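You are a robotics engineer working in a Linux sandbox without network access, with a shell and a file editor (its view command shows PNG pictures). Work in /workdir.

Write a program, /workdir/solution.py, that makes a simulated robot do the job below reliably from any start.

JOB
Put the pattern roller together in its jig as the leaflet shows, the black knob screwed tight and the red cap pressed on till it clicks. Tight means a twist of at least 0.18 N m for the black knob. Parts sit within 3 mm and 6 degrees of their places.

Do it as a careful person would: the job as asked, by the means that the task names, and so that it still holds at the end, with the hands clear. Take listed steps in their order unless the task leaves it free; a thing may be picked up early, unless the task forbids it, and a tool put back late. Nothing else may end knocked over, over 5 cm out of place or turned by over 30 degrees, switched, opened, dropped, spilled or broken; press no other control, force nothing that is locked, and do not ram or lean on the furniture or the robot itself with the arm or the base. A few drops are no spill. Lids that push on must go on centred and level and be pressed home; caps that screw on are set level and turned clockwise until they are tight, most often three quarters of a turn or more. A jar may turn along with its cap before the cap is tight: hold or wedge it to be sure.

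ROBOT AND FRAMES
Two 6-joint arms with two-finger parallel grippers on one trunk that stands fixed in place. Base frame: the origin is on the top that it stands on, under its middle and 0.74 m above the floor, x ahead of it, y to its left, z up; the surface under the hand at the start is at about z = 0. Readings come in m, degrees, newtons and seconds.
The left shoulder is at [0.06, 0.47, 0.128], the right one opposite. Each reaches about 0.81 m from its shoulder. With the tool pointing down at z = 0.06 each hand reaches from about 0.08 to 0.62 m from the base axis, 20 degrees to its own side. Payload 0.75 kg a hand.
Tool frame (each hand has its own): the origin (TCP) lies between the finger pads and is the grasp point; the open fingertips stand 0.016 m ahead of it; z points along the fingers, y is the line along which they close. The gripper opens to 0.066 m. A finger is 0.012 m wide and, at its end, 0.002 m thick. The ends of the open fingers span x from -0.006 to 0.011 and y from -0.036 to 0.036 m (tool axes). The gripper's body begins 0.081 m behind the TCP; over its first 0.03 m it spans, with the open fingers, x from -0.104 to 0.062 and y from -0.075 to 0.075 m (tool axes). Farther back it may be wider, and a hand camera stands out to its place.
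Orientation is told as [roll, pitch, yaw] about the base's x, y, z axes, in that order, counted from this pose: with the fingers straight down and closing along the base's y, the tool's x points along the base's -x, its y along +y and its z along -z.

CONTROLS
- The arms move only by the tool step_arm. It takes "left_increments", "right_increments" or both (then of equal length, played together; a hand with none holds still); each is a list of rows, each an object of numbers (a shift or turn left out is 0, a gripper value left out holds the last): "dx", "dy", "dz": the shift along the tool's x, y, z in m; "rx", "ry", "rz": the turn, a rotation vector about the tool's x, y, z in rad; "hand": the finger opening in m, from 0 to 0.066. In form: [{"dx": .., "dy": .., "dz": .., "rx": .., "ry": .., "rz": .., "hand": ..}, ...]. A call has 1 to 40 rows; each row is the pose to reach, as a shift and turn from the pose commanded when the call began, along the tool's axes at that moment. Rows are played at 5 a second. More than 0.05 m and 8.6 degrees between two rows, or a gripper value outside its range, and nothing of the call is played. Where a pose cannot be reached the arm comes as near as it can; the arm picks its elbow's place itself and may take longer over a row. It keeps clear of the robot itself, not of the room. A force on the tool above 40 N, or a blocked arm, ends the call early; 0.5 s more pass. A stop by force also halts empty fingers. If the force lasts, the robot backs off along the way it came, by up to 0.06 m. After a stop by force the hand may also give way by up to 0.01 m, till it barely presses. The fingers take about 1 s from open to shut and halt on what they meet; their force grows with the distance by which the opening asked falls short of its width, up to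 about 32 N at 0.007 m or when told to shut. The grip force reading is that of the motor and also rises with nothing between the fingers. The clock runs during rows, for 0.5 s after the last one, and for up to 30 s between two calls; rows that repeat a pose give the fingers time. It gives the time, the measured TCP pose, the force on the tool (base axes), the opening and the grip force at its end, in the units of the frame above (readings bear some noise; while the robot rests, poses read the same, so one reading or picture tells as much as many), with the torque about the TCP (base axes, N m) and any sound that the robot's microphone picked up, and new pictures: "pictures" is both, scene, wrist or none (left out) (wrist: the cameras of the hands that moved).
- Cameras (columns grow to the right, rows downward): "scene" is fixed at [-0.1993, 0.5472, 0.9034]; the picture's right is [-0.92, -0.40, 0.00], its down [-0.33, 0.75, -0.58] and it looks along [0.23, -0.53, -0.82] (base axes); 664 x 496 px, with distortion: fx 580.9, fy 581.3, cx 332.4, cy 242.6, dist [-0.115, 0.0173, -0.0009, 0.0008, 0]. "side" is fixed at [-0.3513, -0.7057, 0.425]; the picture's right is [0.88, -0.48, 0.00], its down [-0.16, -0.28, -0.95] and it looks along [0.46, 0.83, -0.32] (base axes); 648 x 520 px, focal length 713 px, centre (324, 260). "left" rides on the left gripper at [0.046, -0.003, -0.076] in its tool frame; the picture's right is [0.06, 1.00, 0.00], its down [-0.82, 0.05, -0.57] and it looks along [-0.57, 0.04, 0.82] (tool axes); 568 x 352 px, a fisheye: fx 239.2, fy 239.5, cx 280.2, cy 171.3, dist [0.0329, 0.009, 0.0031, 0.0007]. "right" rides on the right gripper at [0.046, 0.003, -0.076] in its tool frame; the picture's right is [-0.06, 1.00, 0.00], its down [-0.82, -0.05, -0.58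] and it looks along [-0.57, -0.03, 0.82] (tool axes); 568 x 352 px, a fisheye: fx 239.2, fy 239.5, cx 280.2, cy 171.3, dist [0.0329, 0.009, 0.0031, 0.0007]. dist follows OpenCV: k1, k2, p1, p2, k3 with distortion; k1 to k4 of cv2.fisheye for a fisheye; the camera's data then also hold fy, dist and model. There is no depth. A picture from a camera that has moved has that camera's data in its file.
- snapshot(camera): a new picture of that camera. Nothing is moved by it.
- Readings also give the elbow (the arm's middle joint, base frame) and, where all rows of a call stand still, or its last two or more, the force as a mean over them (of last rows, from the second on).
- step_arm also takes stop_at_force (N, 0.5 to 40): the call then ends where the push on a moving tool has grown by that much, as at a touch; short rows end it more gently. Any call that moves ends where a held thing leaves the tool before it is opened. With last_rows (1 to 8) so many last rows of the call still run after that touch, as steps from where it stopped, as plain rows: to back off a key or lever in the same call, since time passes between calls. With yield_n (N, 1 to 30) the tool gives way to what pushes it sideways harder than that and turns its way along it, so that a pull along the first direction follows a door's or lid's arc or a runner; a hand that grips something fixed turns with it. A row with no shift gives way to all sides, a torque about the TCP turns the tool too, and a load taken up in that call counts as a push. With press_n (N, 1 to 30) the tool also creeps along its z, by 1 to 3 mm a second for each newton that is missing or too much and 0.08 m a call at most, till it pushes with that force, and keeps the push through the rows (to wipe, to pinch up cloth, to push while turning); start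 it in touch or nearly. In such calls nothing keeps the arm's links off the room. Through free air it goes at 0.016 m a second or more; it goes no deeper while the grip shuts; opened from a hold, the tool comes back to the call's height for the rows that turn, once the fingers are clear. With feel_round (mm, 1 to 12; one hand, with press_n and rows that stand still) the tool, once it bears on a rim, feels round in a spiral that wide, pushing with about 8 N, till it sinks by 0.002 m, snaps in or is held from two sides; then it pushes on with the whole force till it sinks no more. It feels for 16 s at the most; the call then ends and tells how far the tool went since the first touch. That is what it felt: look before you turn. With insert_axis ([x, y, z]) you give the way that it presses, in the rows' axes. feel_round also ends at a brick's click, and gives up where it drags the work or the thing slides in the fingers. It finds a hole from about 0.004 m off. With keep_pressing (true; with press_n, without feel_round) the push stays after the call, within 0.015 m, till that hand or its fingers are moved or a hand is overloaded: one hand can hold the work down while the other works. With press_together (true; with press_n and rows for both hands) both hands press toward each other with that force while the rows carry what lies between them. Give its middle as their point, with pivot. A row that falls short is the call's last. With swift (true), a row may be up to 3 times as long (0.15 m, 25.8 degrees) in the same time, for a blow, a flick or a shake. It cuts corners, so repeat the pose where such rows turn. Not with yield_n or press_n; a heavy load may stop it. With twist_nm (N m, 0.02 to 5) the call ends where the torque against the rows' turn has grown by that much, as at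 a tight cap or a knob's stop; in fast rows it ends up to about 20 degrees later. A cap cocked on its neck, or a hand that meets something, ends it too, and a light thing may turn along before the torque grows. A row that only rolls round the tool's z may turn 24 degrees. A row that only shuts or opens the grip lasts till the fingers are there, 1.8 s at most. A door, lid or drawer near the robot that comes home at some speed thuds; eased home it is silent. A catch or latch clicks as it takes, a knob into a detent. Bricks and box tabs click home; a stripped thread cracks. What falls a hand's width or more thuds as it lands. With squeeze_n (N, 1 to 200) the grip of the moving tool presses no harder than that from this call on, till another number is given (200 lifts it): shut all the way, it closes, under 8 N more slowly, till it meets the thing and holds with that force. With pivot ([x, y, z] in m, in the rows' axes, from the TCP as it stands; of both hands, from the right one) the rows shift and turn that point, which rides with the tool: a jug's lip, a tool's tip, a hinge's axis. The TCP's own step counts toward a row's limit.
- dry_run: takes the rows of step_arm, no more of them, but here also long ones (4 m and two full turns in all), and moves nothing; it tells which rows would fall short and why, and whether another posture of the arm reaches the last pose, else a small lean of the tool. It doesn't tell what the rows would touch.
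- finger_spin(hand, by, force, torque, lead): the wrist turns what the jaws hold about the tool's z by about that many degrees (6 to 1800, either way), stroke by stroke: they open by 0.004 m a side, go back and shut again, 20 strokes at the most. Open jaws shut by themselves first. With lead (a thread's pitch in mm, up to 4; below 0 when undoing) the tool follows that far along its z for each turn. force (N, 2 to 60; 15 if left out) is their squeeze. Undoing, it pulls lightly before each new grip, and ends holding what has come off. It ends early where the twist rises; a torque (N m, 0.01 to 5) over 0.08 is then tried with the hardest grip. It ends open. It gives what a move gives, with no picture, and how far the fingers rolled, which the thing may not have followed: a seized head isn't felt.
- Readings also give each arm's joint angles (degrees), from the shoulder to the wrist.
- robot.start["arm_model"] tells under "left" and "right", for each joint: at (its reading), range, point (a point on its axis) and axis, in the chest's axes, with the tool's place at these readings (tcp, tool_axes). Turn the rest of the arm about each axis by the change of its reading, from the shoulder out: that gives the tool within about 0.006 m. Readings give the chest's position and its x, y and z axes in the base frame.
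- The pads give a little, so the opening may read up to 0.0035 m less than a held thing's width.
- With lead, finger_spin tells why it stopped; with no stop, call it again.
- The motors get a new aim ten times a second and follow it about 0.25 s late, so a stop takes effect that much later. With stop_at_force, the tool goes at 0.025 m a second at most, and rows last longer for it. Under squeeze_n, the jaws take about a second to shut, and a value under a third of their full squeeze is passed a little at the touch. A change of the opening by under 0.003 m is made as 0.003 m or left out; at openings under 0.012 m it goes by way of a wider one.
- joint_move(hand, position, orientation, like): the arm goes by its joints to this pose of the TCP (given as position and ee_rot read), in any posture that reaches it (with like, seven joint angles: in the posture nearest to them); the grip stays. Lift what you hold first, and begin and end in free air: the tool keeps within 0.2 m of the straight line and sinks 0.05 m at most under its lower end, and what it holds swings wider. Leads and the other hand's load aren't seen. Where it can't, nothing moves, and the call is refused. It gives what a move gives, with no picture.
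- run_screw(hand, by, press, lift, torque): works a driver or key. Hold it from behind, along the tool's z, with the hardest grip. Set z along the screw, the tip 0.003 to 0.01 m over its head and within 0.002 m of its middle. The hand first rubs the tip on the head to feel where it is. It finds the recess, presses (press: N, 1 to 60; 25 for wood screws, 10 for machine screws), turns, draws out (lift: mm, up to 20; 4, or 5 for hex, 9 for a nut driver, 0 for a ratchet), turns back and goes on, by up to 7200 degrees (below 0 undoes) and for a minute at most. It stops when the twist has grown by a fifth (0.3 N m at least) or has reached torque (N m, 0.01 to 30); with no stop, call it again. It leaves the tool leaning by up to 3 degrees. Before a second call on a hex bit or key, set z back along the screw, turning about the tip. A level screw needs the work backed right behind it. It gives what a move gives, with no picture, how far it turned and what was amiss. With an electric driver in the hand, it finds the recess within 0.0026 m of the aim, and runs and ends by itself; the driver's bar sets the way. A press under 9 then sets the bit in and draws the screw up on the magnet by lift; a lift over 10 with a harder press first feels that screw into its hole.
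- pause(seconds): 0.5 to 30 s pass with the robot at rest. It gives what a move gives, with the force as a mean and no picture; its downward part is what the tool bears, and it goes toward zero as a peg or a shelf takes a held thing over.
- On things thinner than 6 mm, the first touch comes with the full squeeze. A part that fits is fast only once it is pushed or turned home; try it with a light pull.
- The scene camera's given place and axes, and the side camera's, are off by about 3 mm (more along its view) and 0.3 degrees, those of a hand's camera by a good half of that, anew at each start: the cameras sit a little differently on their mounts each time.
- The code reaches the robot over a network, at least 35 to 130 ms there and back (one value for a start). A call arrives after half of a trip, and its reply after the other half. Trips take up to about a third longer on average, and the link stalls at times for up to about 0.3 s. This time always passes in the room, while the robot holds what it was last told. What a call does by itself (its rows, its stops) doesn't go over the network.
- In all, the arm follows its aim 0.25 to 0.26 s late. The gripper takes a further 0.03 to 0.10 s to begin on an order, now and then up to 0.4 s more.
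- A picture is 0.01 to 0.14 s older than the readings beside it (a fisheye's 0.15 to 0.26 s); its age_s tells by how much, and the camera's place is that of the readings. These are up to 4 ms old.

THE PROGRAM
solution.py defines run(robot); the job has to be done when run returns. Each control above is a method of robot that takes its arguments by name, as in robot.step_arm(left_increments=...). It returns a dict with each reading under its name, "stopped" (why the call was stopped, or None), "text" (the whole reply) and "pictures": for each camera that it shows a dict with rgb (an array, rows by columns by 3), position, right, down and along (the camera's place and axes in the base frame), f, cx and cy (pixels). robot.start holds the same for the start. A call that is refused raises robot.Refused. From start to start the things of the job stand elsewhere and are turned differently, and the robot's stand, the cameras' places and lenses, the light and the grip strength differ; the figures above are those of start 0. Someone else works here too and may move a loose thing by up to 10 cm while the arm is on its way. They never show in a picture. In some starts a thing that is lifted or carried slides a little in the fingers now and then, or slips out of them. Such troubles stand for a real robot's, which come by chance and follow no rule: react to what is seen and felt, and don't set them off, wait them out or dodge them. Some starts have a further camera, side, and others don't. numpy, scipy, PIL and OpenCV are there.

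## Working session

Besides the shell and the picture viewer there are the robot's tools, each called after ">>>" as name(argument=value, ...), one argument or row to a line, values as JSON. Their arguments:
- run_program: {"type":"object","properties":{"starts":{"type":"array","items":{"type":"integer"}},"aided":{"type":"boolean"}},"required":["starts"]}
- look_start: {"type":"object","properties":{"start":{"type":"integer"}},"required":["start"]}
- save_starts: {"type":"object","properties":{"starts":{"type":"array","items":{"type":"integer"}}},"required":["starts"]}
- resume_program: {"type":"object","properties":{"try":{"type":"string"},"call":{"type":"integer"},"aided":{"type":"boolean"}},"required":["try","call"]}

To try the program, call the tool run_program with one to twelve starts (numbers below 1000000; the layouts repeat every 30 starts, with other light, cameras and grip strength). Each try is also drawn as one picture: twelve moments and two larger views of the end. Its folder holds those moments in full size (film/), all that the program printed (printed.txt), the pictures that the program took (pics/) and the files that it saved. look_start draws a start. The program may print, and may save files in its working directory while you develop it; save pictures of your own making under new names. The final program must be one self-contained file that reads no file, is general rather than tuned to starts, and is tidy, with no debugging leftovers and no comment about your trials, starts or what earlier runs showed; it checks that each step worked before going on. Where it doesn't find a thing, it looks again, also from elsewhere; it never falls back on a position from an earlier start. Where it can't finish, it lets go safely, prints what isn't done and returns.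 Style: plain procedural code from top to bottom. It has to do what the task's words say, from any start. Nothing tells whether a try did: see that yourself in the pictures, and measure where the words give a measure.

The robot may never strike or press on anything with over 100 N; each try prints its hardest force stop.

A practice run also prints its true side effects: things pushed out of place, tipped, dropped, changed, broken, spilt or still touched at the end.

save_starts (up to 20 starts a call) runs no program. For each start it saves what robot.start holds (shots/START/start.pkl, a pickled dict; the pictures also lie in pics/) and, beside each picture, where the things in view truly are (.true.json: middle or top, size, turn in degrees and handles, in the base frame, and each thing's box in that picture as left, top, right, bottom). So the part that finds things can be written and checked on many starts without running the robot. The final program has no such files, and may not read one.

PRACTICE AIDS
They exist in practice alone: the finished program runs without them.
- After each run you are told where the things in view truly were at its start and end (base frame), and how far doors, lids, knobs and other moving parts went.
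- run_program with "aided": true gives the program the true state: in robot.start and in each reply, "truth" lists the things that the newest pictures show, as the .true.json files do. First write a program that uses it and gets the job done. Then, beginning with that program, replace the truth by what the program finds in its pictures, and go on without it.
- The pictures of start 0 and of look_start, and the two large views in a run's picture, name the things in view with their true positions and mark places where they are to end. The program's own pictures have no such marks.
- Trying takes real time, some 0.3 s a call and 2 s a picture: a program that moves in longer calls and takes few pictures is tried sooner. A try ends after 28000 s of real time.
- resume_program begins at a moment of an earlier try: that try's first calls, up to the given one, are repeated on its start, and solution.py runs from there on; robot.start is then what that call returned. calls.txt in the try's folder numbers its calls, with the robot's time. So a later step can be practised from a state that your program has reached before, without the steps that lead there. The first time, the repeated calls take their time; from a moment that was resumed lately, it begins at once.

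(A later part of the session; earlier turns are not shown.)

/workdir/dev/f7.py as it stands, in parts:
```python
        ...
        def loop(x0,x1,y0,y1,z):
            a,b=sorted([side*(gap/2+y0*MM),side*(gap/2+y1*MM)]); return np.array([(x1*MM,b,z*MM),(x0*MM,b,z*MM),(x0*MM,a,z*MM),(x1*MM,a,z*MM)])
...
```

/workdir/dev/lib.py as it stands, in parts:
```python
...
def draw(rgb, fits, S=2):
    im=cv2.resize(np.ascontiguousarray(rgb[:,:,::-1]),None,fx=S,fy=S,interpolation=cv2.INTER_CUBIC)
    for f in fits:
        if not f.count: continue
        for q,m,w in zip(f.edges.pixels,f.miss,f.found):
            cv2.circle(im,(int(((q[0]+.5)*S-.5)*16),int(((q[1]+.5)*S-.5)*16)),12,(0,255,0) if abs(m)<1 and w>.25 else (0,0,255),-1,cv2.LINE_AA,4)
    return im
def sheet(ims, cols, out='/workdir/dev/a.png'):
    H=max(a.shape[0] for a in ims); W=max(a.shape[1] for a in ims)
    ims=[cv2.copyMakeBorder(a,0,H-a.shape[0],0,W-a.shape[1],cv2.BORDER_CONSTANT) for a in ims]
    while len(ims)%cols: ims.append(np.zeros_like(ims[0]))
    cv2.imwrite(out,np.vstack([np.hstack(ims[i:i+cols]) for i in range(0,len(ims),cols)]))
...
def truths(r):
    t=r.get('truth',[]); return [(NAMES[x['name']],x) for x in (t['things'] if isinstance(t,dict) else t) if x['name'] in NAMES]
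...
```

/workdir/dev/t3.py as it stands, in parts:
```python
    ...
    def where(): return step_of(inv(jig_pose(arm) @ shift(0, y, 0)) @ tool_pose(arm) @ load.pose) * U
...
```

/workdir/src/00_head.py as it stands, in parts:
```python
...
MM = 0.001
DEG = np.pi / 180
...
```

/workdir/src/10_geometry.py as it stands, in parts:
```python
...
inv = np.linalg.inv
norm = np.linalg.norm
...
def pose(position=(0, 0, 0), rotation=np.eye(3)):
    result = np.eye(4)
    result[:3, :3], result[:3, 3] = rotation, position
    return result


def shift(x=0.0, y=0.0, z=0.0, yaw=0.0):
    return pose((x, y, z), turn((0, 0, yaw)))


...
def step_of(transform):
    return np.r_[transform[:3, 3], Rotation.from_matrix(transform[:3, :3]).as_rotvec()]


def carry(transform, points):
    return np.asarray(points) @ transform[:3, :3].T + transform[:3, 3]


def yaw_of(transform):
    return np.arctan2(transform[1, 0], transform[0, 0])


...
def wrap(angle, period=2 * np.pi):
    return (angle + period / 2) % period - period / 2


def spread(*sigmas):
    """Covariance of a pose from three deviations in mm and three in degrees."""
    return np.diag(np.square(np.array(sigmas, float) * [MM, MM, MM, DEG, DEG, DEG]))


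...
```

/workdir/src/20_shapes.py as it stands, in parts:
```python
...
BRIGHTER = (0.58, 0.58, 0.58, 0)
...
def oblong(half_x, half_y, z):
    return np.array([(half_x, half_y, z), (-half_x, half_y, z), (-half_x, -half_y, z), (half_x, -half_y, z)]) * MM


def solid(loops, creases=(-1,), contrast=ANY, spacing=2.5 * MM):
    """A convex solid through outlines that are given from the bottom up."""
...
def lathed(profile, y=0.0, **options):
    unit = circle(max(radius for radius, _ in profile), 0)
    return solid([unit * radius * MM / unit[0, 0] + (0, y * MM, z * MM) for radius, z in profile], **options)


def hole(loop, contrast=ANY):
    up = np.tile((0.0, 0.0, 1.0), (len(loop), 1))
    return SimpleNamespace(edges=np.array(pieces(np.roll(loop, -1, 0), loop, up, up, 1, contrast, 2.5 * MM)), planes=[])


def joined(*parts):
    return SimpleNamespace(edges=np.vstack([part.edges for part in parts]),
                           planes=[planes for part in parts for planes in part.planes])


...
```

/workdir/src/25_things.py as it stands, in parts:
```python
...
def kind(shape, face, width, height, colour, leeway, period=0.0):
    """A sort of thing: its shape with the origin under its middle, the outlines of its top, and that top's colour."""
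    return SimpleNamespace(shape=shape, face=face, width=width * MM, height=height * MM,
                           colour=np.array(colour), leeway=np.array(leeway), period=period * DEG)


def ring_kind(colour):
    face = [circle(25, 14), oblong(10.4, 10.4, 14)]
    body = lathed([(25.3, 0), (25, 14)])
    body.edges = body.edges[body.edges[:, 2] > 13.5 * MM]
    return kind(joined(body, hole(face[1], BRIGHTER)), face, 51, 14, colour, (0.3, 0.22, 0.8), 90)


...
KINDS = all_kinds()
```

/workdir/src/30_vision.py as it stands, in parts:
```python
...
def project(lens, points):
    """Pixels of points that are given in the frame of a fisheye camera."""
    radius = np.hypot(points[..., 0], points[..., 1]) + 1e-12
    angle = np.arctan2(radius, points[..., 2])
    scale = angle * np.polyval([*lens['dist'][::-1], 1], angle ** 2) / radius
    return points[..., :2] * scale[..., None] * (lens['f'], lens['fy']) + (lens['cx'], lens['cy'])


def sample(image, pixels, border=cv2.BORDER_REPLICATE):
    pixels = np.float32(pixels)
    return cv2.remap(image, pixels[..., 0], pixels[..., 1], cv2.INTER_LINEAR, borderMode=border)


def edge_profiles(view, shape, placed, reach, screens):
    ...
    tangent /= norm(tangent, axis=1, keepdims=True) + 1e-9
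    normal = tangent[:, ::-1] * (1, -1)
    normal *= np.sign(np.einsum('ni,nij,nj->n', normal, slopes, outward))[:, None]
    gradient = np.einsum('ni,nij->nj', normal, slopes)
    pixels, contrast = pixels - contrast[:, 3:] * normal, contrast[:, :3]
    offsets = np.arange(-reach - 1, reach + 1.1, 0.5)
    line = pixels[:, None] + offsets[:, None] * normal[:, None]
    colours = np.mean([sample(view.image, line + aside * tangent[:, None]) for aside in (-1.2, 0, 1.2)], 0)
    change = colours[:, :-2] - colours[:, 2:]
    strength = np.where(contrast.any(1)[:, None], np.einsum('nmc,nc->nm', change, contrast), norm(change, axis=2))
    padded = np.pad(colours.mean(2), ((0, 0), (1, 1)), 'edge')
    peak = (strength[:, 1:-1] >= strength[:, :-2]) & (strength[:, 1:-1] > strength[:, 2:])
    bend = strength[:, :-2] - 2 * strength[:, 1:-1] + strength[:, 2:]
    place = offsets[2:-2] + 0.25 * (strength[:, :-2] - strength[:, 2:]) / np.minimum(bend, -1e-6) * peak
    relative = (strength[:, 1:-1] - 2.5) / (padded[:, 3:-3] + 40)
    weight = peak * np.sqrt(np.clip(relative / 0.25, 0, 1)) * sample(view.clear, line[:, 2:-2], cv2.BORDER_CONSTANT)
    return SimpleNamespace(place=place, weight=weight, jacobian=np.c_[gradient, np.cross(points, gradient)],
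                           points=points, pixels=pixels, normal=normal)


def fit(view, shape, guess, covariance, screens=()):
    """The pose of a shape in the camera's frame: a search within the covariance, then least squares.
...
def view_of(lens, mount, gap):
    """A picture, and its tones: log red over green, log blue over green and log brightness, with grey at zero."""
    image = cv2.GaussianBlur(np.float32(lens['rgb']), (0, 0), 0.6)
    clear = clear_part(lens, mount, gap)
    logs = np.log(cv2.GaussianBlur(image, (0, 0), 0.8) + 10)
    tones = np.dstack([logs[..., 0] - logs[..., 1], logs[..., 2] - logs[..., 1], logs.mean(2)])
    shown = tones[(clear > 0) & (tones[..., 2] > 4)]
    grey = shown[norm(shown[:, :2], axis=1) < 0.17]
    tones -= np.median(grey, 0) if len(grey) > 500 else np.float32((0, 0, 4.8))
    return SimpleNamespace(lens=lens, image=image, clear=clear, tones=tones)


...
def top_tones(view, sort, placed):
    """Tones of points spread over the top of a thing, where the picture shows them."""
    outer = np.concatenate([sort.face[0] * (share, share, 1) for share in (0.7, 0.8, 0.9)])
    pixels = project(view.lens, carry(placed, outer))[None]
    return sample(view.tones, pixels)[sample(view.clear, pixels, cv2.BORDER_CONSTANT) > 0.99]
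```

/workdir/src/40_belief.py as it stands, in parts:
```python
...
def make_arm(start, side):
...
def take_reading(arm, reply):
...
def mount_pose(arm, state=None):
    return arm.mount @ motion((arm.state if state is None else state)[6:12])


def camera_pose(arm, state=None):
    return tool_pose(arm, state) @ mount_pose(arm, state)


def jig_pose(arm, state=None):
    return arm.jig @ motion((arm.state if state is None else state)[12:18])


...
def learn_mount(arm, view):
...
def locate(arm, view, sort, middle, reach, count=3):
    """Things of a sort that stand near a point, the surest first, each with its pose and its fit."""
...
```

View /workdir/dev/a.png

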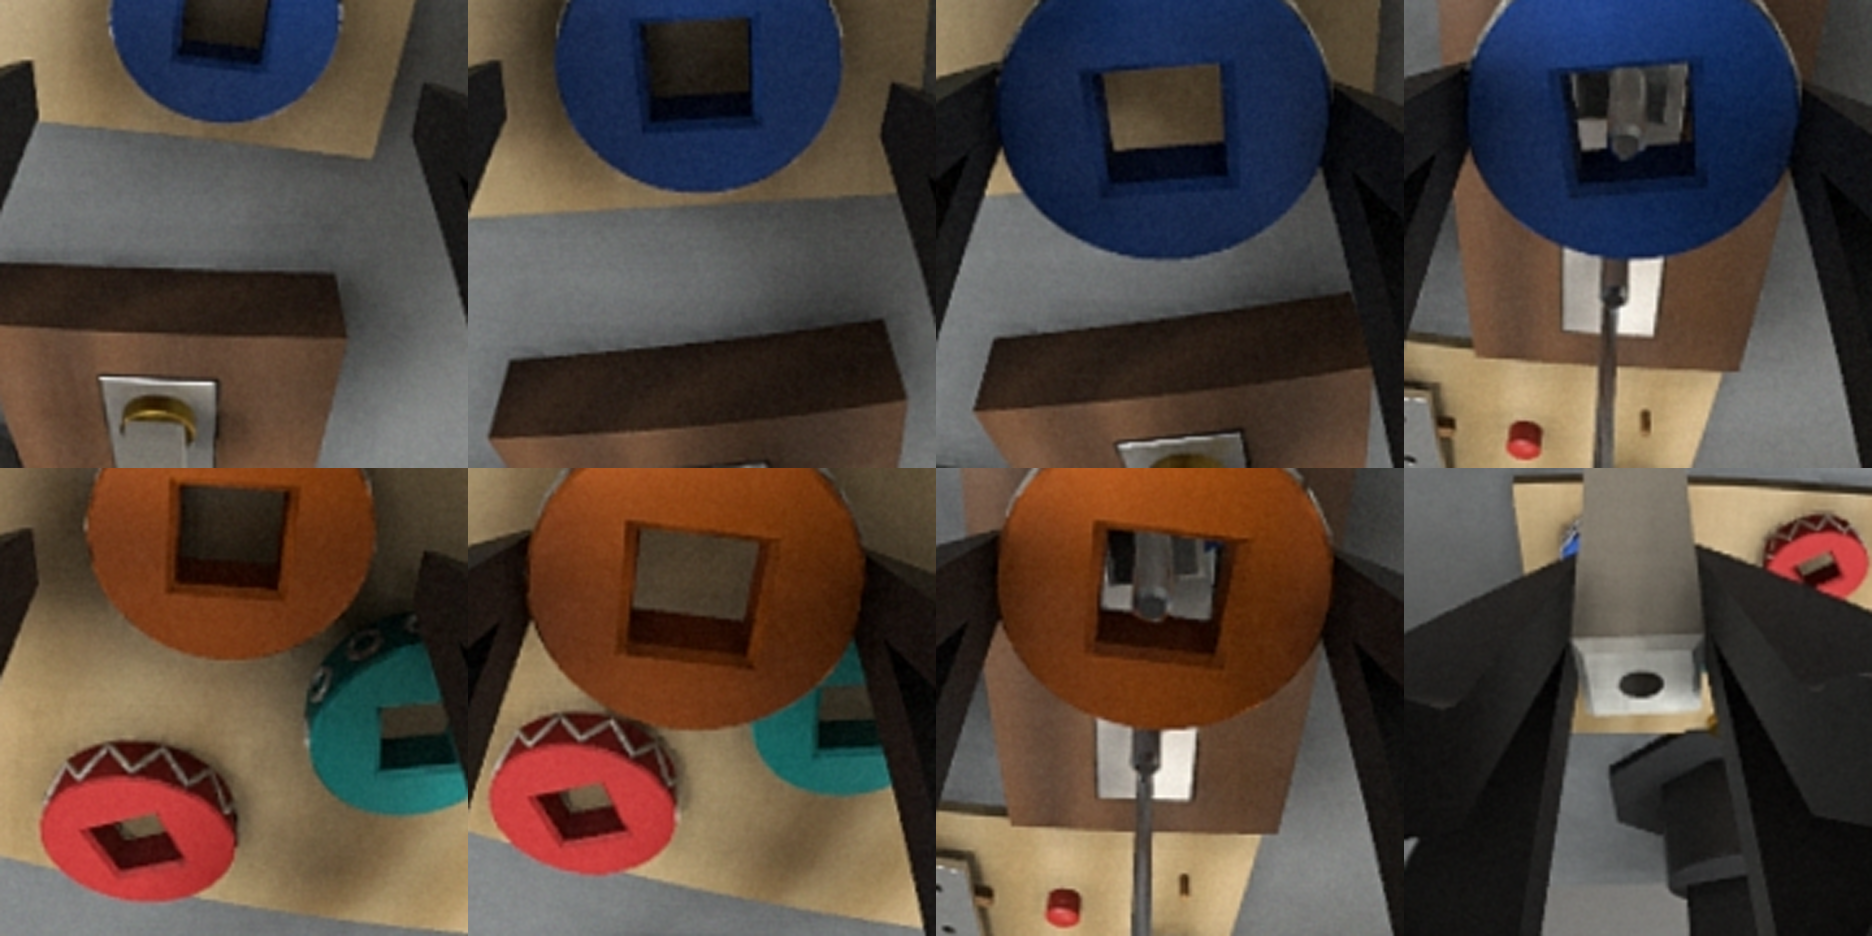

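```bash
cd /workdir; cat > dev/k2.py <<'E'
exec(open('dev/lib.py').read())
L=pickle.load(open('runs/011_start0/log.pkl','rb'))
st=L[0][2]; arm=make_arm(st,'left'); take_reading(arm,st); learn_mount(arm,view_of(st['pictures']['left'],mount_pose(arm),arm.gap))
body=lathed([(25.3,0),(25,14)]); body.edges=body.edges[body.edges[:,2]>13.5*MM]
ims=[]
for i,z in ((73,20),(74,20),(75,20),(90,19),(91,19),(92,19)):
    r=L[i][2]; v=view_of(r['pictures']['left'],mount_pose(arm),r['left_finger_gap'])
    g=inv(mount_pose(arm))@pose((.0035,0,z*MM),np.diag([-1.,1,-1]))
    f=fit(v,body,g,spread(1,1,.5,.5,.5,.001))
    line=np.arange(-16,16,.05)*MM
    P=np.dstack([*np.meshgrid(line,line),np.full((len(line),)*2,14*MM)])
    im=sample(np.float32(v.lens['rgb']),project(v.lens,carry(f.pose,P)))
    im=np.uint8(np.clip((im/255)**.6*330-30,0,255))[:,:,::-1].copy()
    for k in range(-15,16):
        c=int(320+k*20); l=14 if k%5==0 else 6
        cv2.line(im,(c,320-l),(c,320+l),(255,255,255)); cv2.line(im,(320-l,c),(320+l,c),(255,255,255))
    ims.append(im); print(f.share, inv(f.pose)[:3,3]*1000)
sheet(ims,3)
E
python dev/k2.py
```

```text
0.9782608695652174 [-41.07  -1.6   95.28]
0.9782608695652174 [-41.66  -1.96  95.28]
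1.0 [-41.52  -1.85  95.31]
0.9777777777777777 [-41.72  -2.08  94.09]
0.9333333333333333 [-41.73  -1.61  93.95]
0.9333333333333333 [-41.7  -1.7  94. ]
```

View /workdir/dev/a.png

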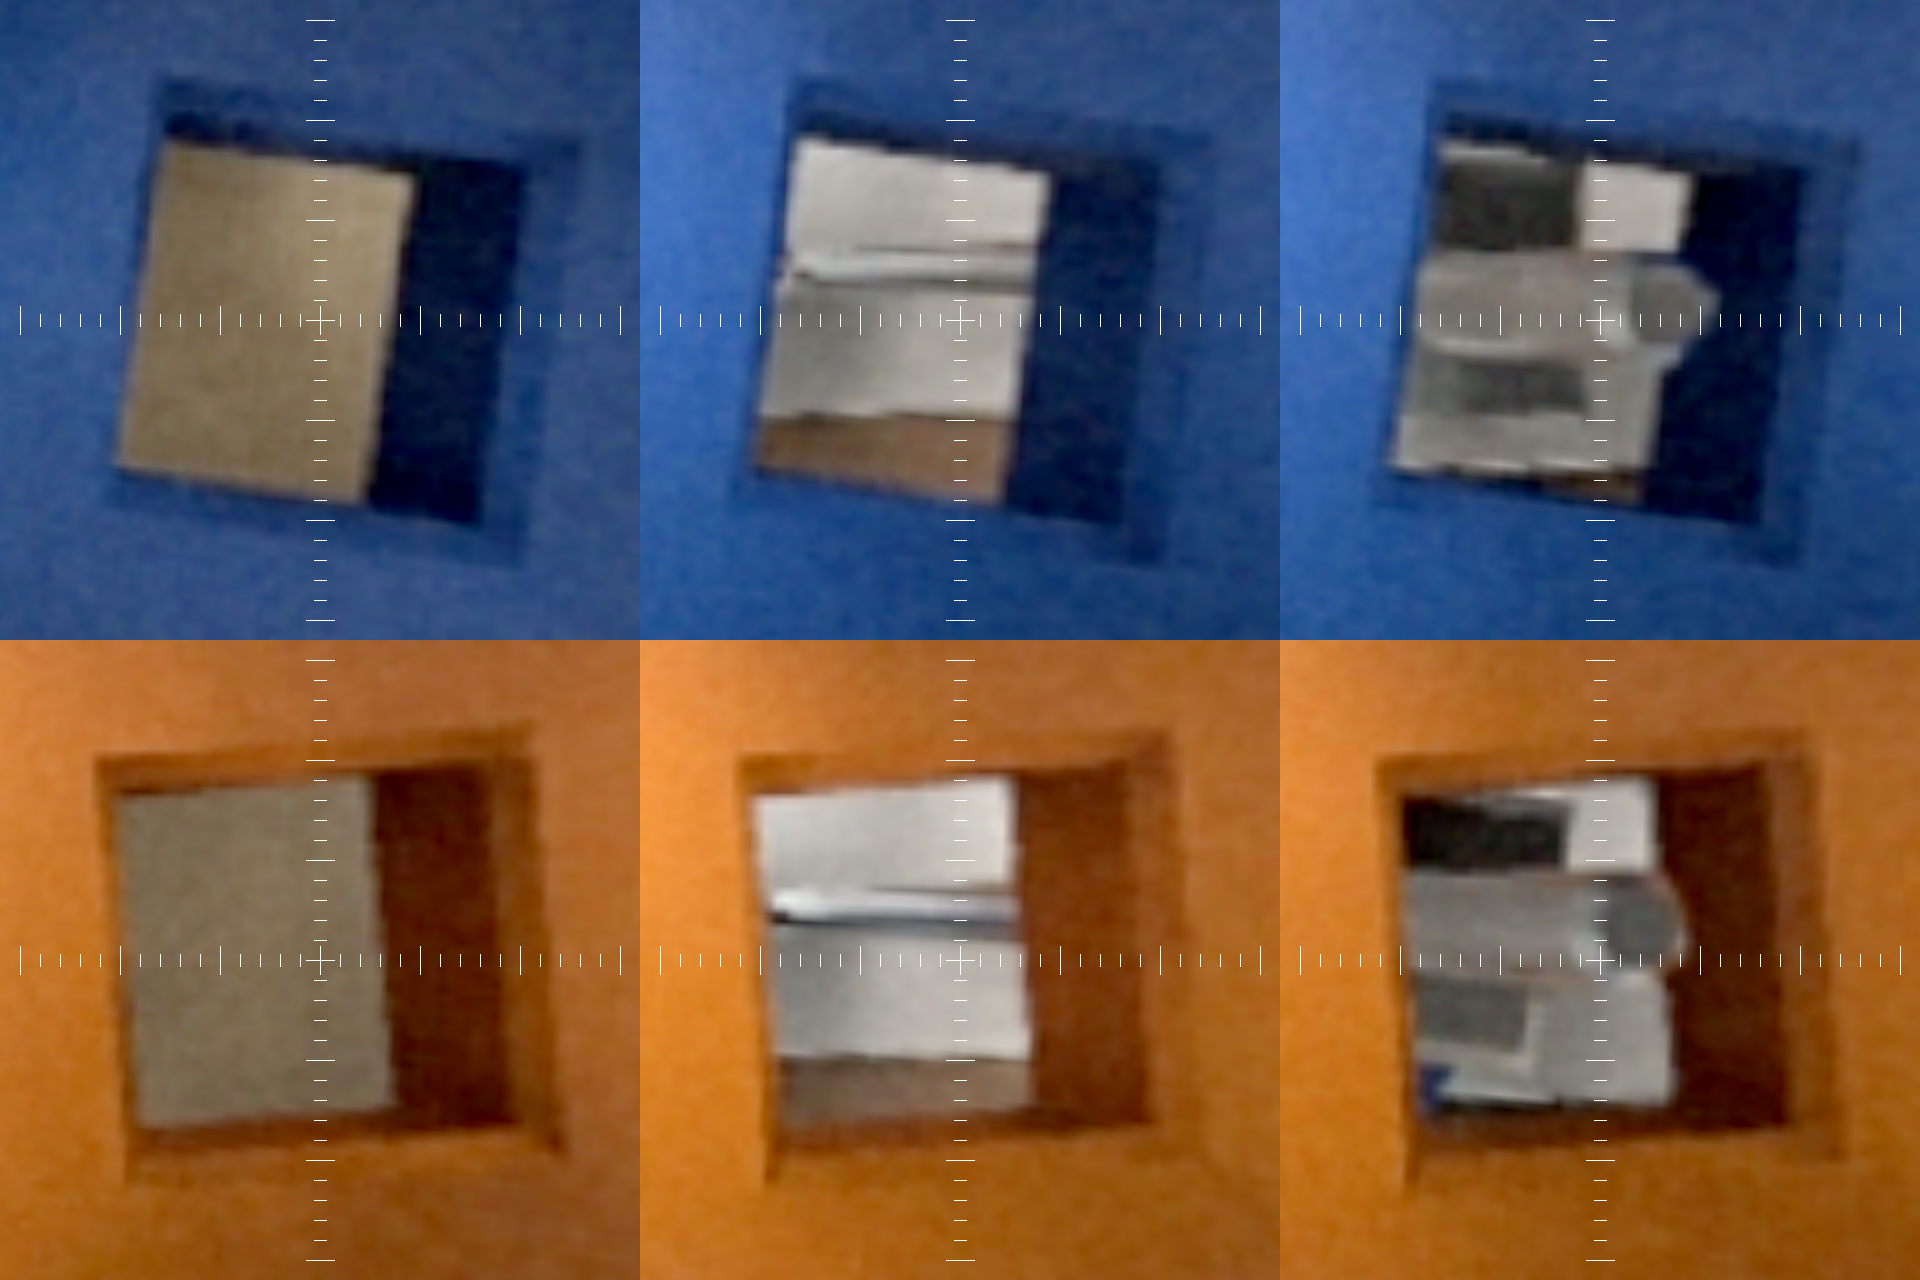

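```bash
cd /workdir; python - <<'E'
import re
s=open('src/20_shapes.py').read()
s=s.replace('''def joined(*parts):''','''def pierced(body, loops):
    """A convex body with a chamfered hole through it, whose outlines are given from the bottom up."""
    bore = solid([loop[::-1] for loop in loops], creases=(-2,), spacing=1.8 * MM)
    walls = bore.planes[0][1:-1].reshape(len(loops) - 1, -1, 4)
    return SimpleNamespace(edges=np.vstack([body.edges, bore.edges]),
                           planes=[np.vstack([body.planes[0], side]) for side in walls.transpose(1, 0, 2)])


def joined(*parts):''')
open('src/20_shapes.py','w').write(s)
s=open('src/25_things.py').read()
s=s.replace('''    return kind(joined(body, hole(face[1], BRIGHTER)), face, 51,''','''    bore = [oblong(half, half, z) for half, z in ((10.75, 0), (9.25, 1.5), (9.25, 12.5), (10.75, 14))]
    return kind(pierced(body, bore), face, 51,''').replace("oblong(10.4, 10.4, 14)","oblong(9.8, 9.8, 14)")
open('src/25_things.py','w').write(s)
E
cat dev/g1.py dev/g2.py; python - <<'E'
import json
for s in range(30):
    t=json.load(open(f'/workdir/shots/{s}/pics/000_scene.true.json'))
    t=t['things'] if isinstance(t,dict) else t
    if s==0: print([x for x in t if x['name'] in('side plate','blue wave ring','roller frame')])
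    d={x['name']:x for x in t}
    g=lambda n:(d[n].get('turn_deg',d[n].get('turn')) if n in d else None)
    print(s,[g(n) for n in('side plate','roller frame','square core','blue wave ring')],end=' | ')
E
```

```text
exec(open('/workdir/dev/lib.py').read())
import time
OUT=[]
for d in sorted(glob.glob('runs/00[578]_start*')):
    L=pickle.load(open(d+'/log.pkl','rb'))
    for h in ('left','right'):
        arm=make_arm(L[0][2],h); take_reading(arm,L[0][2]); ok=learn_mount(arm,view_of(L[0][2]['pictures'][h],mount_pose(arm),arm.gap))
        R=[(n,r) for n,kw,r in L[1:] if h in r.get('pictures',{}) and not n.endswith('gap')]
        first=[x for x in R if x[0].endswith('jig')] or R[1:]
        s=''
        for n,r in first[:1]+R:
            take_reading(arm,r); v=view_of(r['pictures'][h],mount_pose(arm),arm.gap); t=time.time()
            if arm.jig is None:
                f=discover_jig(arm,v,np.array([.15,0,0]),.2); s+=' D%s %.1fs'%(f and '%.2f/%d'%(f.share,f.count),time.time()-t)
            else:
                f=track_jig(arm,v); s+=' %.2f/%d'%(f.share,f.count)
        print(d[5:],h,ok,s[:130],'dq',arm.state[:6]/DEG, 'jig',step_of(jig_pose(arm))*U if arm.jig is not None else None)
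        for n,r in R:
            take_reading(arm,r); v=view_of(r['pictures'][h],mount_pose(arm),arm.gap); f=track_jig(arm,v)
            import copy
            OUT.append((d,h,n,r,copy.deepcopy(arm)))
pickle.dump([o for o in OUT if '005' not in o[0]],open('dev/views.pkl','wb'))
exec(open('/workdir/dev/lib.py').read())
import collections,time
V=pickle.load(open('dev/views.pkl','rb')); ST=collections.defaultdict(list); ims=[]; FITS=[]
for d,h,n,r,arm in V:
    if '008' not in d: continue
    v=view_of(r['pictures'][h],mount_pose(arm),arm.gap); W=jig_pose(arm)@inv(shift(.125,.03)); FF=[]
    for k,t in truths(r):
        if (h=='left')!=(t['centre'][1]>0): continue
        s=KINDS[k]; T=W@shift(*t['centre'][:2],t['foot_top_z'][0],(t['yaw']+90)*DEG); T[2,3]=t['foot_top_z'][0]
        P=inv(camera_pose(arm))@T
        if len(top_tones(v,s,P))<.9*3*len(s.face[0]) or norm(P[:3,3])>.33: continue
        th=locate(arm,v,s,T[:3,3],.1)
        tt=np.median(top_tones(v,s,P),0)
        e=[norm(x.pose[:2,3]-T[:2,3]) for x in th]
        good=[x for x,y in zip(th,e) if y<.006]; other=[x.merit for x,y in zip(th,e) if y>.006 and not (k=='collar' and abs(y-.05)<.006)]
        ST[k].append(np.r_[tt,(good[0].pose[:3,3]-T[:3,3])*1000 if good else [np.nan]*3,good[0].fit.share if good else 0,good[0].merit if good else 0,max(other+[0])])
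        if good: FF.append(good[0].fit); FITS.append((k,d,h,n,good[0].fit))
        if not good or good[0].merit<max(other+[0]): print('BAD',d[5:],n,k,tt,np.array(e)*1000,[round(x.merit,2) for x in th])
    if d.endswith('36') and len(FF): ims.append(draw(v.lens['rgb'],FF)[:460,250:900])
for k,a in ST.items():
    a=np.array(a); print('%-12s'%k,len(a),'tone',a[:,:3].mean(0),a[:,:3].min(0),a[:,:3].max(0),'err',np.nanmean(a[:,3:6],0),np.nanstd(a[:,3:6],0),'share',np.percentile(a[:,6],[0,10,50]),'merit',np.percentile(a[:,7],[0,10,50]),'other',a[:,8].max().round(2))
sheet(ims,3); pickle.dump(FITS,open('dev/fits.pkl','wb'))
[{'name': 'blue wave ring', 'centre': [0.139, 0.207, 0.015], 'size': [0.052, 0.052, 0.014], 'yaw': -95.0, 'tilt': 0, 'foot_top_z': [0.008, 0.022], 'box': [214, 314, 245, 343]}, {'name': 'side plate', 'centre': [0.019, -0.189, 0.019], 'size': [0.15, 0.036, 0.006], 'yaw': -92.0, 'tilt': 0, 'foot_top_z': [0.016, 0.022], 'box': [354, 157, 393, 211]}, {'name': 'roller frame', 'centre': [0.125, 0.03, 0.072], 'size': [0.15, 0.036, 0.094], 'yaw': -90.0, 'tilt': 0, 'foot_top_z': [0.025, 0.119], 'box': [254, 194, 308, 284]}]
0 [None, None, None, None] | 1 [None, None, None, None] | 2 [None, None, None, None] | 3 [None, None, None, None] | 4 [None, None, None, None] | 5 [None, None, None, None] | 6 [None, None, None, None] | 7 [None, None, None, None] | 8 [None, None, None, None] | 9 [None, None, None, None] | 10 [None, None, None, None] | 11 [None, None, None, None] | 12 [None, None, None, None] | 13 [None, None, None, None] | 14 [None, None, None, None] | 15 [None, None, None, None] | 16 [None, None, None, None] | 17 [None, None, None, None] | 18 [None, None, None, None] | 19 [None, None, None, None] | 20 [None, None, None, None] | 21 [None, None, None, None] | 22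 [None, None, None, None] | 23 [None, None, None, None] | 24 [None, None, None, None] | 25 [None, None, None, None] | 26 [None, None, None, None] | 27 [None, None, None, None] | 28 [None, None, None, None] | 29 [None, None, None, None] | 
```

```bash
cd /workdir; cat > dev/k3.py <<'E'
exec(open('/workdir/dev/lib.py').read())
V=pickle.load(open('dev/views.pkl','rb')); E={}; ims=[]
for d,h,n,r,arm in V:
    if '008' not in d: continue
    v=view_of(r['pictures'][h],mount_pose(arm),arm.gap); W=jig_pose(arm)@inv(shift(.125,.03)); FF=[]
    for k,t in truths(r):
        if (h=='left')!=(t['centre'][1]>0) or not KINDS[k].period: continue
        s=KINDS[k]; T=W@shift(*t['centre'][:2],t['foot_top_z'][0],(t['yaw']+90)*DEG); T[2,3]=t['foot_top_z'][0]
        P=inv(camera_pose(arm))@T
        if len(top_tones(v,s,P))<.9*3*len(s.face[0]) or norm(P[:3,3])>.33: continue
        th=locate(arm,v,s,T[:3,3],.03)[0]
        E.setdefault(k,[]).append((wrap(yaw_of(th.pose)-yaw_of(T),s.period)/DEG,th.fit.share))
for k,a in E.items(): print(k,np.array(a).T[0].round(0),np.percentile(np.array(a).T[1],[0,10,50]))
L=pickle.load(open('runs/011_start0/log.pkl','rb'))
st=L[0][2]; arm=make_arm(st,'left'); take_reading(arm,st); learn_mount(arm,view_of(st['pictures']['left'],mount_pose(arm),arm.gap))
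for i,z in ((73,20),(74,20),(75,20),(90,19),(91,19),(92,19)):
    r=L[i][2]; v=view_of(r['pictures']['left'],mount_pose(arm),r['left_finger_gap'])
    g=inv(mount_pose(arm))@pose((.0035,0,z*MM),np.diag([-1.,1,-1]))
    f=fit(v,KINDS['blue ring'].shape,g,spread(1,1,.5,1,1,6)); print(i,f.share,f.count,step_of(inv(g)@f.pose)*U)
    ims.append(draw(v.lens['rgb'],[f],3)[200:800,540:1140])
sheet(ims,3)
import json
for s in range(30):
    t=json.load(open(f'/workdir/shots/{s}/pics/000_scene.true.json')); t=t['things'] if isinstance(t,dict) else t
    print([x['yaw'] for x in t if x['name']=='side plate'],end='')
E
python dev/k3.py
```

```text
blue ring [-2. -0. -1. -0.  0.  0. -1. -0. -1.  0. -2.  0.  0. -1.  0. -0. -0.] [0.91 0.92 0.97]
orange ring [-2.  0.  1.  0.  1.  1. -0.  1.  0.] [0.9  0.94 0.97]
teal ring [-1. -2. -1. -3. -2.  1. -1. -2.] [0.8  0.81 0.85]
red ring [-1. -0.  2.  0.  1. -1. -2. -0.  1. -0.] [0.84 0.84 0.97]
core [ 3.  1. -1.  1.  1.  2. -0.  1.  2.  7.  4.  3. -8.  5.  3.  2.  0.  3. -2. -1.  2. -2.  0.  4.] [0.64 0.7  0.82]
side plate [ 0.  0. -0. -0. -0. -0. -0.  0. -0.] [0.85 0.97 1.  ]
73 0.7636363636363637 84 [ 0.04 -0.12 -0.05  0.5  -0.38  8.83]
74 0.6727272727272727 74 [ 0.39 -0.05 -0.45 -0.24 -0.26  4.24]
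75 0.7387387387387387 82 [ 0.1  -0.15 -0.12 -0.57 -0.06  6.68]
90 0.7272727272727273 80 [-0.23  0.01  0.05 -0.33  0.18 -2.63]
91 0.8727272727272727 96 [-0.01  0.05 -0.07 -0.45  0.07 -5.24]
92 0.7909090909090909 87 [-0.16 -0.09  0.08 -1.03  0.28 -4.68]
[-92.0][-97.0][-99.0][-85.0][-105.0][-83.0][-72.0][-104.0][-98.0][-94.0][-95.0][-104.0][-99.0][-99.0][-89.0][-84.0][-76.0][-91.0][-103.0][-109.0][-87.0][-98.0][-95.0][-76.0][-113.0][-94.0][-86.0][-96.0][-89.0][-83.0]
```

View /workdir/dev/a.png

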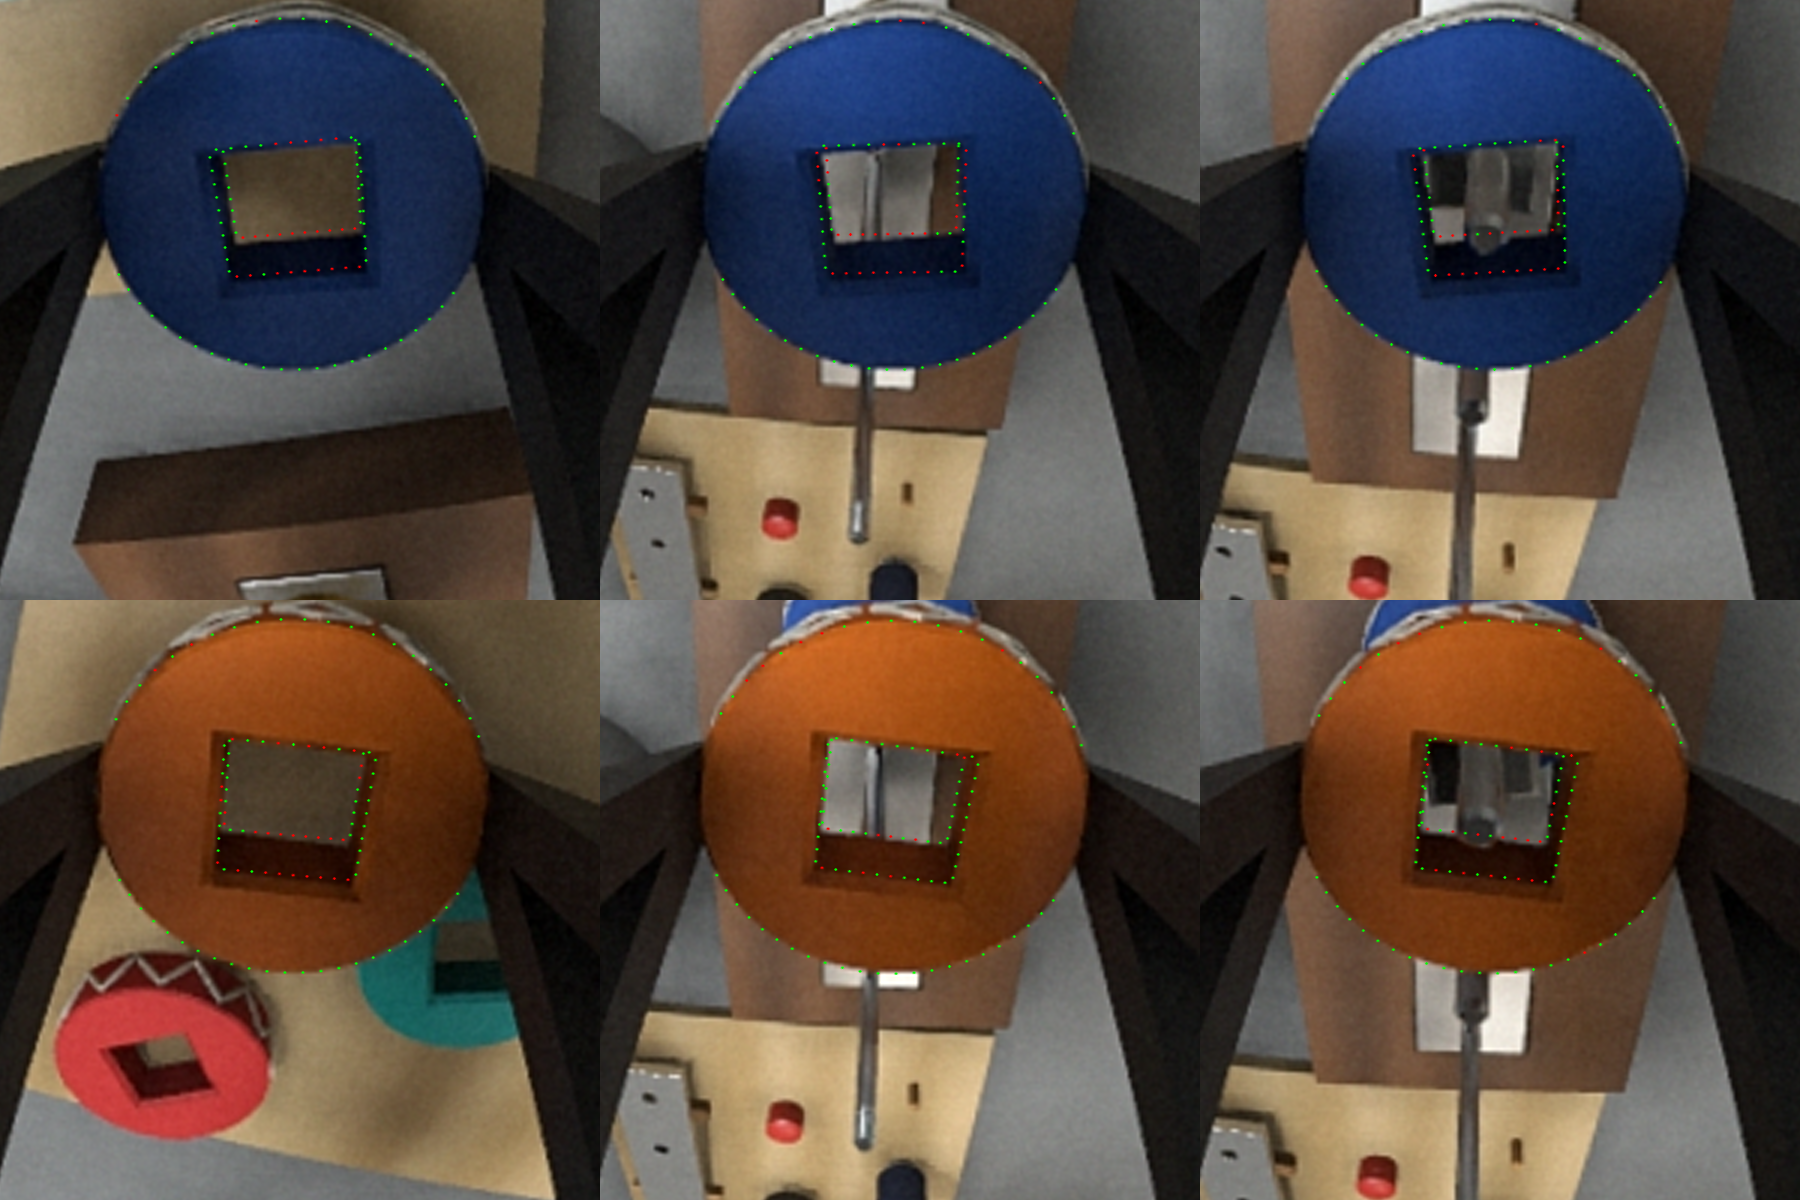

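```bash
cd /workdir; cat > dev/k4.py <<'E'
exec(open('/workdir/dev/lib.py').read())
src=open('src/30_vision.py').read()
L=pickle.load(open('runs/011_start0/log.pkl','rb'))
st=L[0][2]
V=pickle.load(open('dev/views.pkl','rb'))
def variant(gamma):
    s=src.replace("""    change = colours[:, :-2] - colours[:, 2:]
    strength = np.where(contrast.any(1)[:, None], np.einsum('nmc,nc->nm', change, contrast), norm(change, axis=2))
""","""    def steps(values):
        change = values[:, :-2] - values[:, 2:]
        return np.where(contrast.any(1)[:, None], np.einsum('nmc,nc->nm', change, contrast), norm(change, axis=2))
    strength = steps(colours)
    colours = 255*colours**(1/%f)
    seen_step = steps(colours)
"""%gamma).replace("(strength[:, 1:-1] - 2.5)","(seen_step[:, 1:-1] - 2.5)").replace("-1e-6) * peak","-1e-9) * peak").replace("""    image = cv2.GaussianBlur(np.float32(lens['rgb']), (0, 0), 0.6)
""","""    image = cv2.GaussianBlur(np.float32(lens['rgb']), (0, 0), 0.6)
    light = cv2.GaussianBlur((np.float32(lens['rgb'])/255)**%f, (0, 0), 0.6)
"""%gamma).replace("image=image, clear","image=light, clear")
    exec(s,globals())
for gamma in (1,1.6,2.2):
    variant(gamma); print('gamma',gamma)
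    arm=make_arm(st,'left'); take_reading(arm,st); learn_mount(arm,view_of(st['pictures']['left'],mount_pose(arm),arm.gap)); print(arm.state[6:12]*U)
    for i,z in ((73,20),(74,20),(75,20),(90,19),(91,19),(92,19)):
        r=L[i][2]; v=view_of(r['pictures']['left'],mount_pose(arm),r['left_finger_gap'])
        g=inv(mount_pose(arm))@pose((.0035,0,z*MM),np.diag([-1.,1,-1]))
        f=fit(v,KINDS['blue ring'].shape,g,spread(1,1,.5,1,1,6)); P=f.edges.points*1000; ok=f.found>.25
        rr=np.hypot(P[:,0],P[:,1]); grp={'outnear':(rr>20)&(P[:,0]<-12),'outfar':(rr>20)&(P[:,0]>12),'outside':(rr>20)&(abs(P[:,0])<12),'near':(rr<20)&(P[:,0]<-9)&(P[:,2]>10),'fartop':(rr<20)&(P[:,0]>9)&(P[:,2]>10),'farbot':(rr<20)&(P[:,0]>9)&(P[:,2]<5),'sidetop':(rr<20)&(abs(P[:,1])>9)&(P[:,2]>10),'sidebot':(rr<20)&(abs(P[:,1])>9)&(P[:,2]<5)}
        print(i,'%.2f'%f.share,step_of(inv(g)@f.pose)*U,' '.join('%s %.2f'%(k,np.median(f.miss[m&ok])) for k,m in grp.items() if (m&ok).any()))
    S=[]
    for d,h,n,r,a in V[::3]:
        v=view_of(r['pictures'][h],mount_pose(a),a.gap); f=fit(v,KINDS['jig'].shape,inv(camera_pose(a))@jig_pose(a),spread(.5,.5,.5,.3,.3,.3))
        if f.count>60: ok=(f.found>.25)&(abs(f.miss)<1.5); S.append((f.share,np.sqrt(np.mean(f.miss[ok]**2))))
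    print('jig',np.mean(S,0))
E
python dev/k4.py
```

```text
gamma 1
[ 1.34  0.92  0.78 -0.07  0.24  0.01]
73 0.76 [ 0.04 -0.12 -0.05  0.5  -0.38  8.83] outnear 0.09 outfar -0.01 outside -0.14 near 0.80 fartop -1.93 farbot -1.89 sidetop 0.07 sidebot -0.50
74 0.67 [ 0.39 -0.05 -0.45 -0.24 -0.26  4.24] outnear 0.36 outfar -0.06 outside -0.12 near -0.06 fartop -1.93 farbot -1.36 sidetop 0.43 sidebot -0.63
75 0.74 [ 0.1  -0.15 -0.12 -0.57 -0.06  6.68] outnear -0.03 outfar -0.02 outside -0.15 near -0.20 fartop -1.92 farbot -1.84 sidetop -0.43 sidebot -0.05
90 0.73 [-0.23  0.01  0.05 -0.33  0.18 -2.63] outnear -0.06 outfar -0.20 outside -0.05 near -0.86 fartop -1.48 farbot -1.44 sidetop -0.27 sidebot -0.49
91 0.87 [-0.01  0.05 -0.07 -0.45  0.07 -5.24] outnear 0.33 outfar -0.38 outside -0.21 near 0.41 fartop -0.91 farbot -0.97 sidetop 0.03 sidebot -0.60
92 0.79 [-0.16 -0.09  0.08 -1.03  0.28 -4.68] outnear 0.22 outfar -0.40 outside 0.02 near -0.00 fartop -1.03 farbot -1.10 sidetop -0.04 sidebot -0.02
jig [0.92 0.39]
gamma 1.6
[ 1.39  1.01  0.55 -0.08  0.21  0.01]
73 0.74 [ 0.   -0.15  0.29  0.35 -0.55  8.46] outnear -0.06 outfar -0.02 outside -0.04 near 1.98 fartop -2.13 farbot -1.52 sidetop 0.06 sidebot -0.43
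74 0.78 [ 0.18 -0.17  0.06  0.25 -0.92  8.5 ] outnear -0.20 outfar -0.07 outside -0.00 near -0.26 fartop -2.04 farbot -1.18 sidetop -0.21 sidebot -0.50
75 0.74 [ 0.12 -0.15  0.15 -0.61 -0.46  6.77] outnear 0.01 outfar -0.04 outside -0.07 near -0.39 fartop -1.90 farbot -1.32 sidetop -0.48 sidebot -0.06
90 0.79 [-0.01  0.1   0.1  -0.33 -0.14 -6.53] outnear 0.08 outfar -0.21 outside 0.19 near -1.40 fartop -1.29 farbot -0.93 sidetop 0.13 sidebot -0.45
91 0.86 [ 0.16  0.08  0.04 -0.45 -0.49 -5.33] outnear 0.34 outfar -0.44 outside -0.15 near 0.28 fartop -0.90 farbot -0.61 sidetop 0.02 sidebot -0.49
92 0.77 [-0.04 -0.02  0.16 -0.68 -0.07 -5.15] outnear 0.29 outfar -0.35 outside 0.04 near -1.76 fartop -1.09 farbot -0.79 sidetop -0.14 sidebot 0.12
jig [0.93 0.36]
gamma 2.2
[ 1.42  1.08  0.37 -0.09  0.19  0.01]
73 0.81 [ 0.92 -0.13 -0.32  1.08  0.12  8.41] outnear 0.81 outfar -0.30 outside -0.11 near 0.08 fartop -1.07 farbot -0.48 sidetop 0.12 sidebot -0.44
74 0.83 [ 0.69 -0.15  0.03  0.17  0.29  8.88] outnear 0.42 outfar -0.24 outside 0.05 near 0.11 fartop -1.00 farbot -0.44 sidetop -0.27 sidebot -0.33
75 0.72 [ 0.32 -0.02  0.2  -0.71 -0.4   4.36] outnear 0.09 outfar -0.05 outside 0.14 near 0.41 fartop -1.73 farbot -0.48 sidetop -0.15 sidebot 0.66
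90 0.77 [ 0.21  0.09  0.06 -0.71 -0.7  -5.55] outnear 0.05 outfar -0.38 outside 0.01 near -1.65 fartop -1.23 farbot -0.55 sidetop 0.07 sidebot -0.51
91 0.80 [ 0.18  0.08  0.15 -0.76 -0.6  -4.73] outnear 0.27 outfar -0.33 outside 0.03 near -0.78 fartop -1.13 farbot -0.51 sidetop 0.01 sidebot -0.41
92 0.75 [ 0.1   0.03  0.17 -0.46 -0.52 -5.77] outnear 0.09 outfar -0.16 outside 0.13 near -1.75 fartop -1.29 farbot -0.59 sidetop -0.31 sidebot 0.01
jig [0.92 0.38]
```

```bash
cd /workdir; cat > dev/k5.py <<'E'
exec(open('/workdir/dev/k4.py').read().split('for gamma in')[0])
import itertools
for gamma in (1,1.6):
  variant(gamma)
  arm=make_arm(st,'left'); take_reading(arm,st); learn_mount(arm,view_of(st['pictures']['left'],mount_pose(arm),arm.gap))
  VV=[(view_of(L[i][2]['pictures']['left'],mount_pose(arm),L[i][2]['left_finger_gap']),z) for i,z in ((73,20),(74,20),(75,20),(90,19),(91,19),(92,19))]
  R=[]
  for zo,h,dt,db in itertools.product((12.5,13,13.5),(9.25,9.45),(1,1.5),(1.5,2.2)):
    body=lathed([(25.3,0),(25,zo),(24,14)],creases=(-2,)); body.edges=body.edges[abs(body.edges[:,2]-zo*MM)<1e-5]
    S=pierced(body,[oblong(a,a,z) for a,z in ((10.75,0),(h,db),(h,14-dt),(10.75,14))]); o=[]
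    for v,z in VV:
        g=inv(mount_pose(arm))@pose((.0035,0,z*MM),np.diag([-1.,1,-1])); f=fit(v,S,g,spread(1,1,1,1,1,6)); o.append(np.r_[f.share,np.mean(np.minimum(abs(f.miss),1.5)),step_of(inv(g)@f.pose)*U])
    o=np.array(o); R.append((o[:,1].mean().round(3),o[:,0].mean().round(2),zo,h,dt,db,o[:,7].round(1),o[:,2:7].mean(0)))
  for r in sorted(R,key=lambda r:r[0])[:6]: print(gamma,*r)
E
python dev/k5.py
```

```text
1 0.335 0.92 13 9.25 1 2.2 [ 8.2  8.   7.8 -4.4 -4.7 -4.3] [-0.01 -0.07  0.74 -0.15 -0.37]
1 0.34 0.92 13 9.25 1.5 2.2 [ 8.3  8.2  7.8 -4.5 -5.  -4.3] [-0.08 -0.06  0.96 -0.14  0.36]
1 0.355 0.92 13.5 9.25 1 2.2 [ 8.3  8.   7.7 -4.4 -5.  -4.5] [ 0.09 -0.05  0.31 -0.17 -0.05]
1 0.364 0.91 13 9.25 1 1.5 [ 8.2  7.9  7.5 -4.7 -4.8 -4.5] [ 0.26 -0.08  0.47 -0.27 -0.98]
1 0.367 0.9 12.5 9.25 1.5 1.5 [ 8.2  8.1  7.7 -4.4 -4.9 -4.4] [ 0.1  -0.08  1.08 -0.24 -0.52]
1 0.375 0.9 12.5 9.25 1.5 2.2 [ 8.2  8.2  7.9 -4.3 -4.9 -4.4] [-0.21 -0.08  1.24 -0.18  0.57]
1.6 0.351 0.9 13.5 9.25 1 2.2 [ 8.2  8.2  7.8 -4.4 -4.9 -4.8] [-0.08 -0.05  0.79 -0.15  0.2 ]
1.6 0.356 0.9 13 9.25 1 1.5 [ 8.1  8.   7.7 -4.3 -4.8 -4.7] [ 0.09 -0.06  0.96 -0.15 -0.76]
1.6 0.361 0.91 13 9.25 1.5 1.5 [ 8.1  8.1  7.7 -4.4 -5.  -4.9] [ 0.02 -0.05  1.19 -0.15 -0.04]
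1.6 0.367 0.89 13 9.25 1 2.2 [ 8.2  8.   7.9 -4.4 -4.5 -4.3] [-0.2  -0.06  1.25 -0.06 -0.2 ]
1.6 0.374 0.88 12.5 9.25 1.5 1.5 [ 8.2  8.1  7.9 -4.4 -4.8 -4.6] [-0.12 -0.06  1.59 -0.14 -0.17]
1.6 0.377 0.9 13 9.25 1.5 2.2 [ 8.2  8.2  7.9 -4.4 -4.9 -4.5] [-0.22 -0.05  1.41 -0.12  0.52]
```

```bash
cd /workdir; python - <<'E'
import pickle,numpy as np
st=pickle.load(open('shots/0/start.pkl','rb'))
m=st['arm_model']['left']
for k in m: print(k,np.round(m[k],3).tolist())
L=pickle.load(open('runs/011_start0/log.pkl','rb'))
print(L[72][2]['text']); print([k for k in L[72][2]])
E
cat runs/011_start0/printed.txt | head; grep -rh "short" runs/*/printed.txt | sort | uniq -c | sort -rn | head -5 | cut -c1-400
```

```text
at [15.18, -2.94, 0.0, 91.06, -0.07, 92.93, 15.14]
range [[-175.0, 175.0], [-104.0, 70.0], [0.0, 0.0], [2.0, 178.0], [-175.0, 175.0], [-105.0, 126.0], [-175.0, 175.0]]
point [[0.06, 0.47, -0.048], [0.06, 0.47, 0.0], [0.06, 0.47, 0.0], [0.102, 0.458, 0.303], [0.296, 0.406, 0.309], [0.392, 0.38, 0.312], [0.39, 0.381, 0.208]]
axis [[0.0, 0.0, -1.0], [0.262, 0.965, 0.0], [0.0, 0.0, 0.0], [0.262, 0.965, 0.0], [-0.965, 0.262, -0.033], [0.262, 0.965, 0.001], [0.017, -0.006, 1.0]]
      1 dry left [0.128, 0.358, 0.02] [0, 0, 90] left hand would fall short: row 4, 5 (row 4: the arm would meet the robot's body; short by 0.018 m and 13.0 degrees; no clear posture reaches the last pose from here; it does with the tool turned by [21.0, 21.0, 0.0] degrees about the base axes)
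      1 dry left [0.128, 0.358, 0.02] [0, 0, 45] left hand would fall short: row 2, 3 (row 2: the arm would meet the robot's body; short by 0.012 m and 5.0 degrees; no clear posture reaches the last pose from here)
      1 dry left [0.128, 0.358, 0.02] [0, 0, 0] left hand would fall short: row 2, 3 (row 2: the arm would meet the robot's body; short by 0.011 m and 0.0 degrees; no clear posture reaches the last pose from here)
      1 dry left [0.128, 0.358, 0.02] [0, 0, -90] left hand would fall short: row 5 (row 5: the arm would meet the robot's body; short by 0.015 m and 11.0 degrees; no clear posture reaches the last pose from here; it does with the tool turned by [21.0, 21.0, 0.0] degrees about the base axes)
      1 dry left [0.128, 0.358, 0.02] [0, 0, -45] left hand would fall short: row 2, 3 (row 2: the arm would meet the robot's body; short by 0.004 m and 1.0 degrees; no clear posture reaches the last pose from here; it does with the tool turned by [0.0, 30.0, 0.0] degrees about the base axes)Traceback (most recent call last):
  File "<stdin>", line 4, in <module>
    return _wrapfunc(a, 'round', decimals=decimals, out=out)
    return _wrapit(obj, method, *args, **kwds)
    result = getattr(arr, method)(*args, **kwds)
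numpy._core._exceptions._UFuncOutputCastingError: Cannot cast ufunc 'multiply' output from dtype('float64') to dtype('bool') with casting rule 'same_kind'
```

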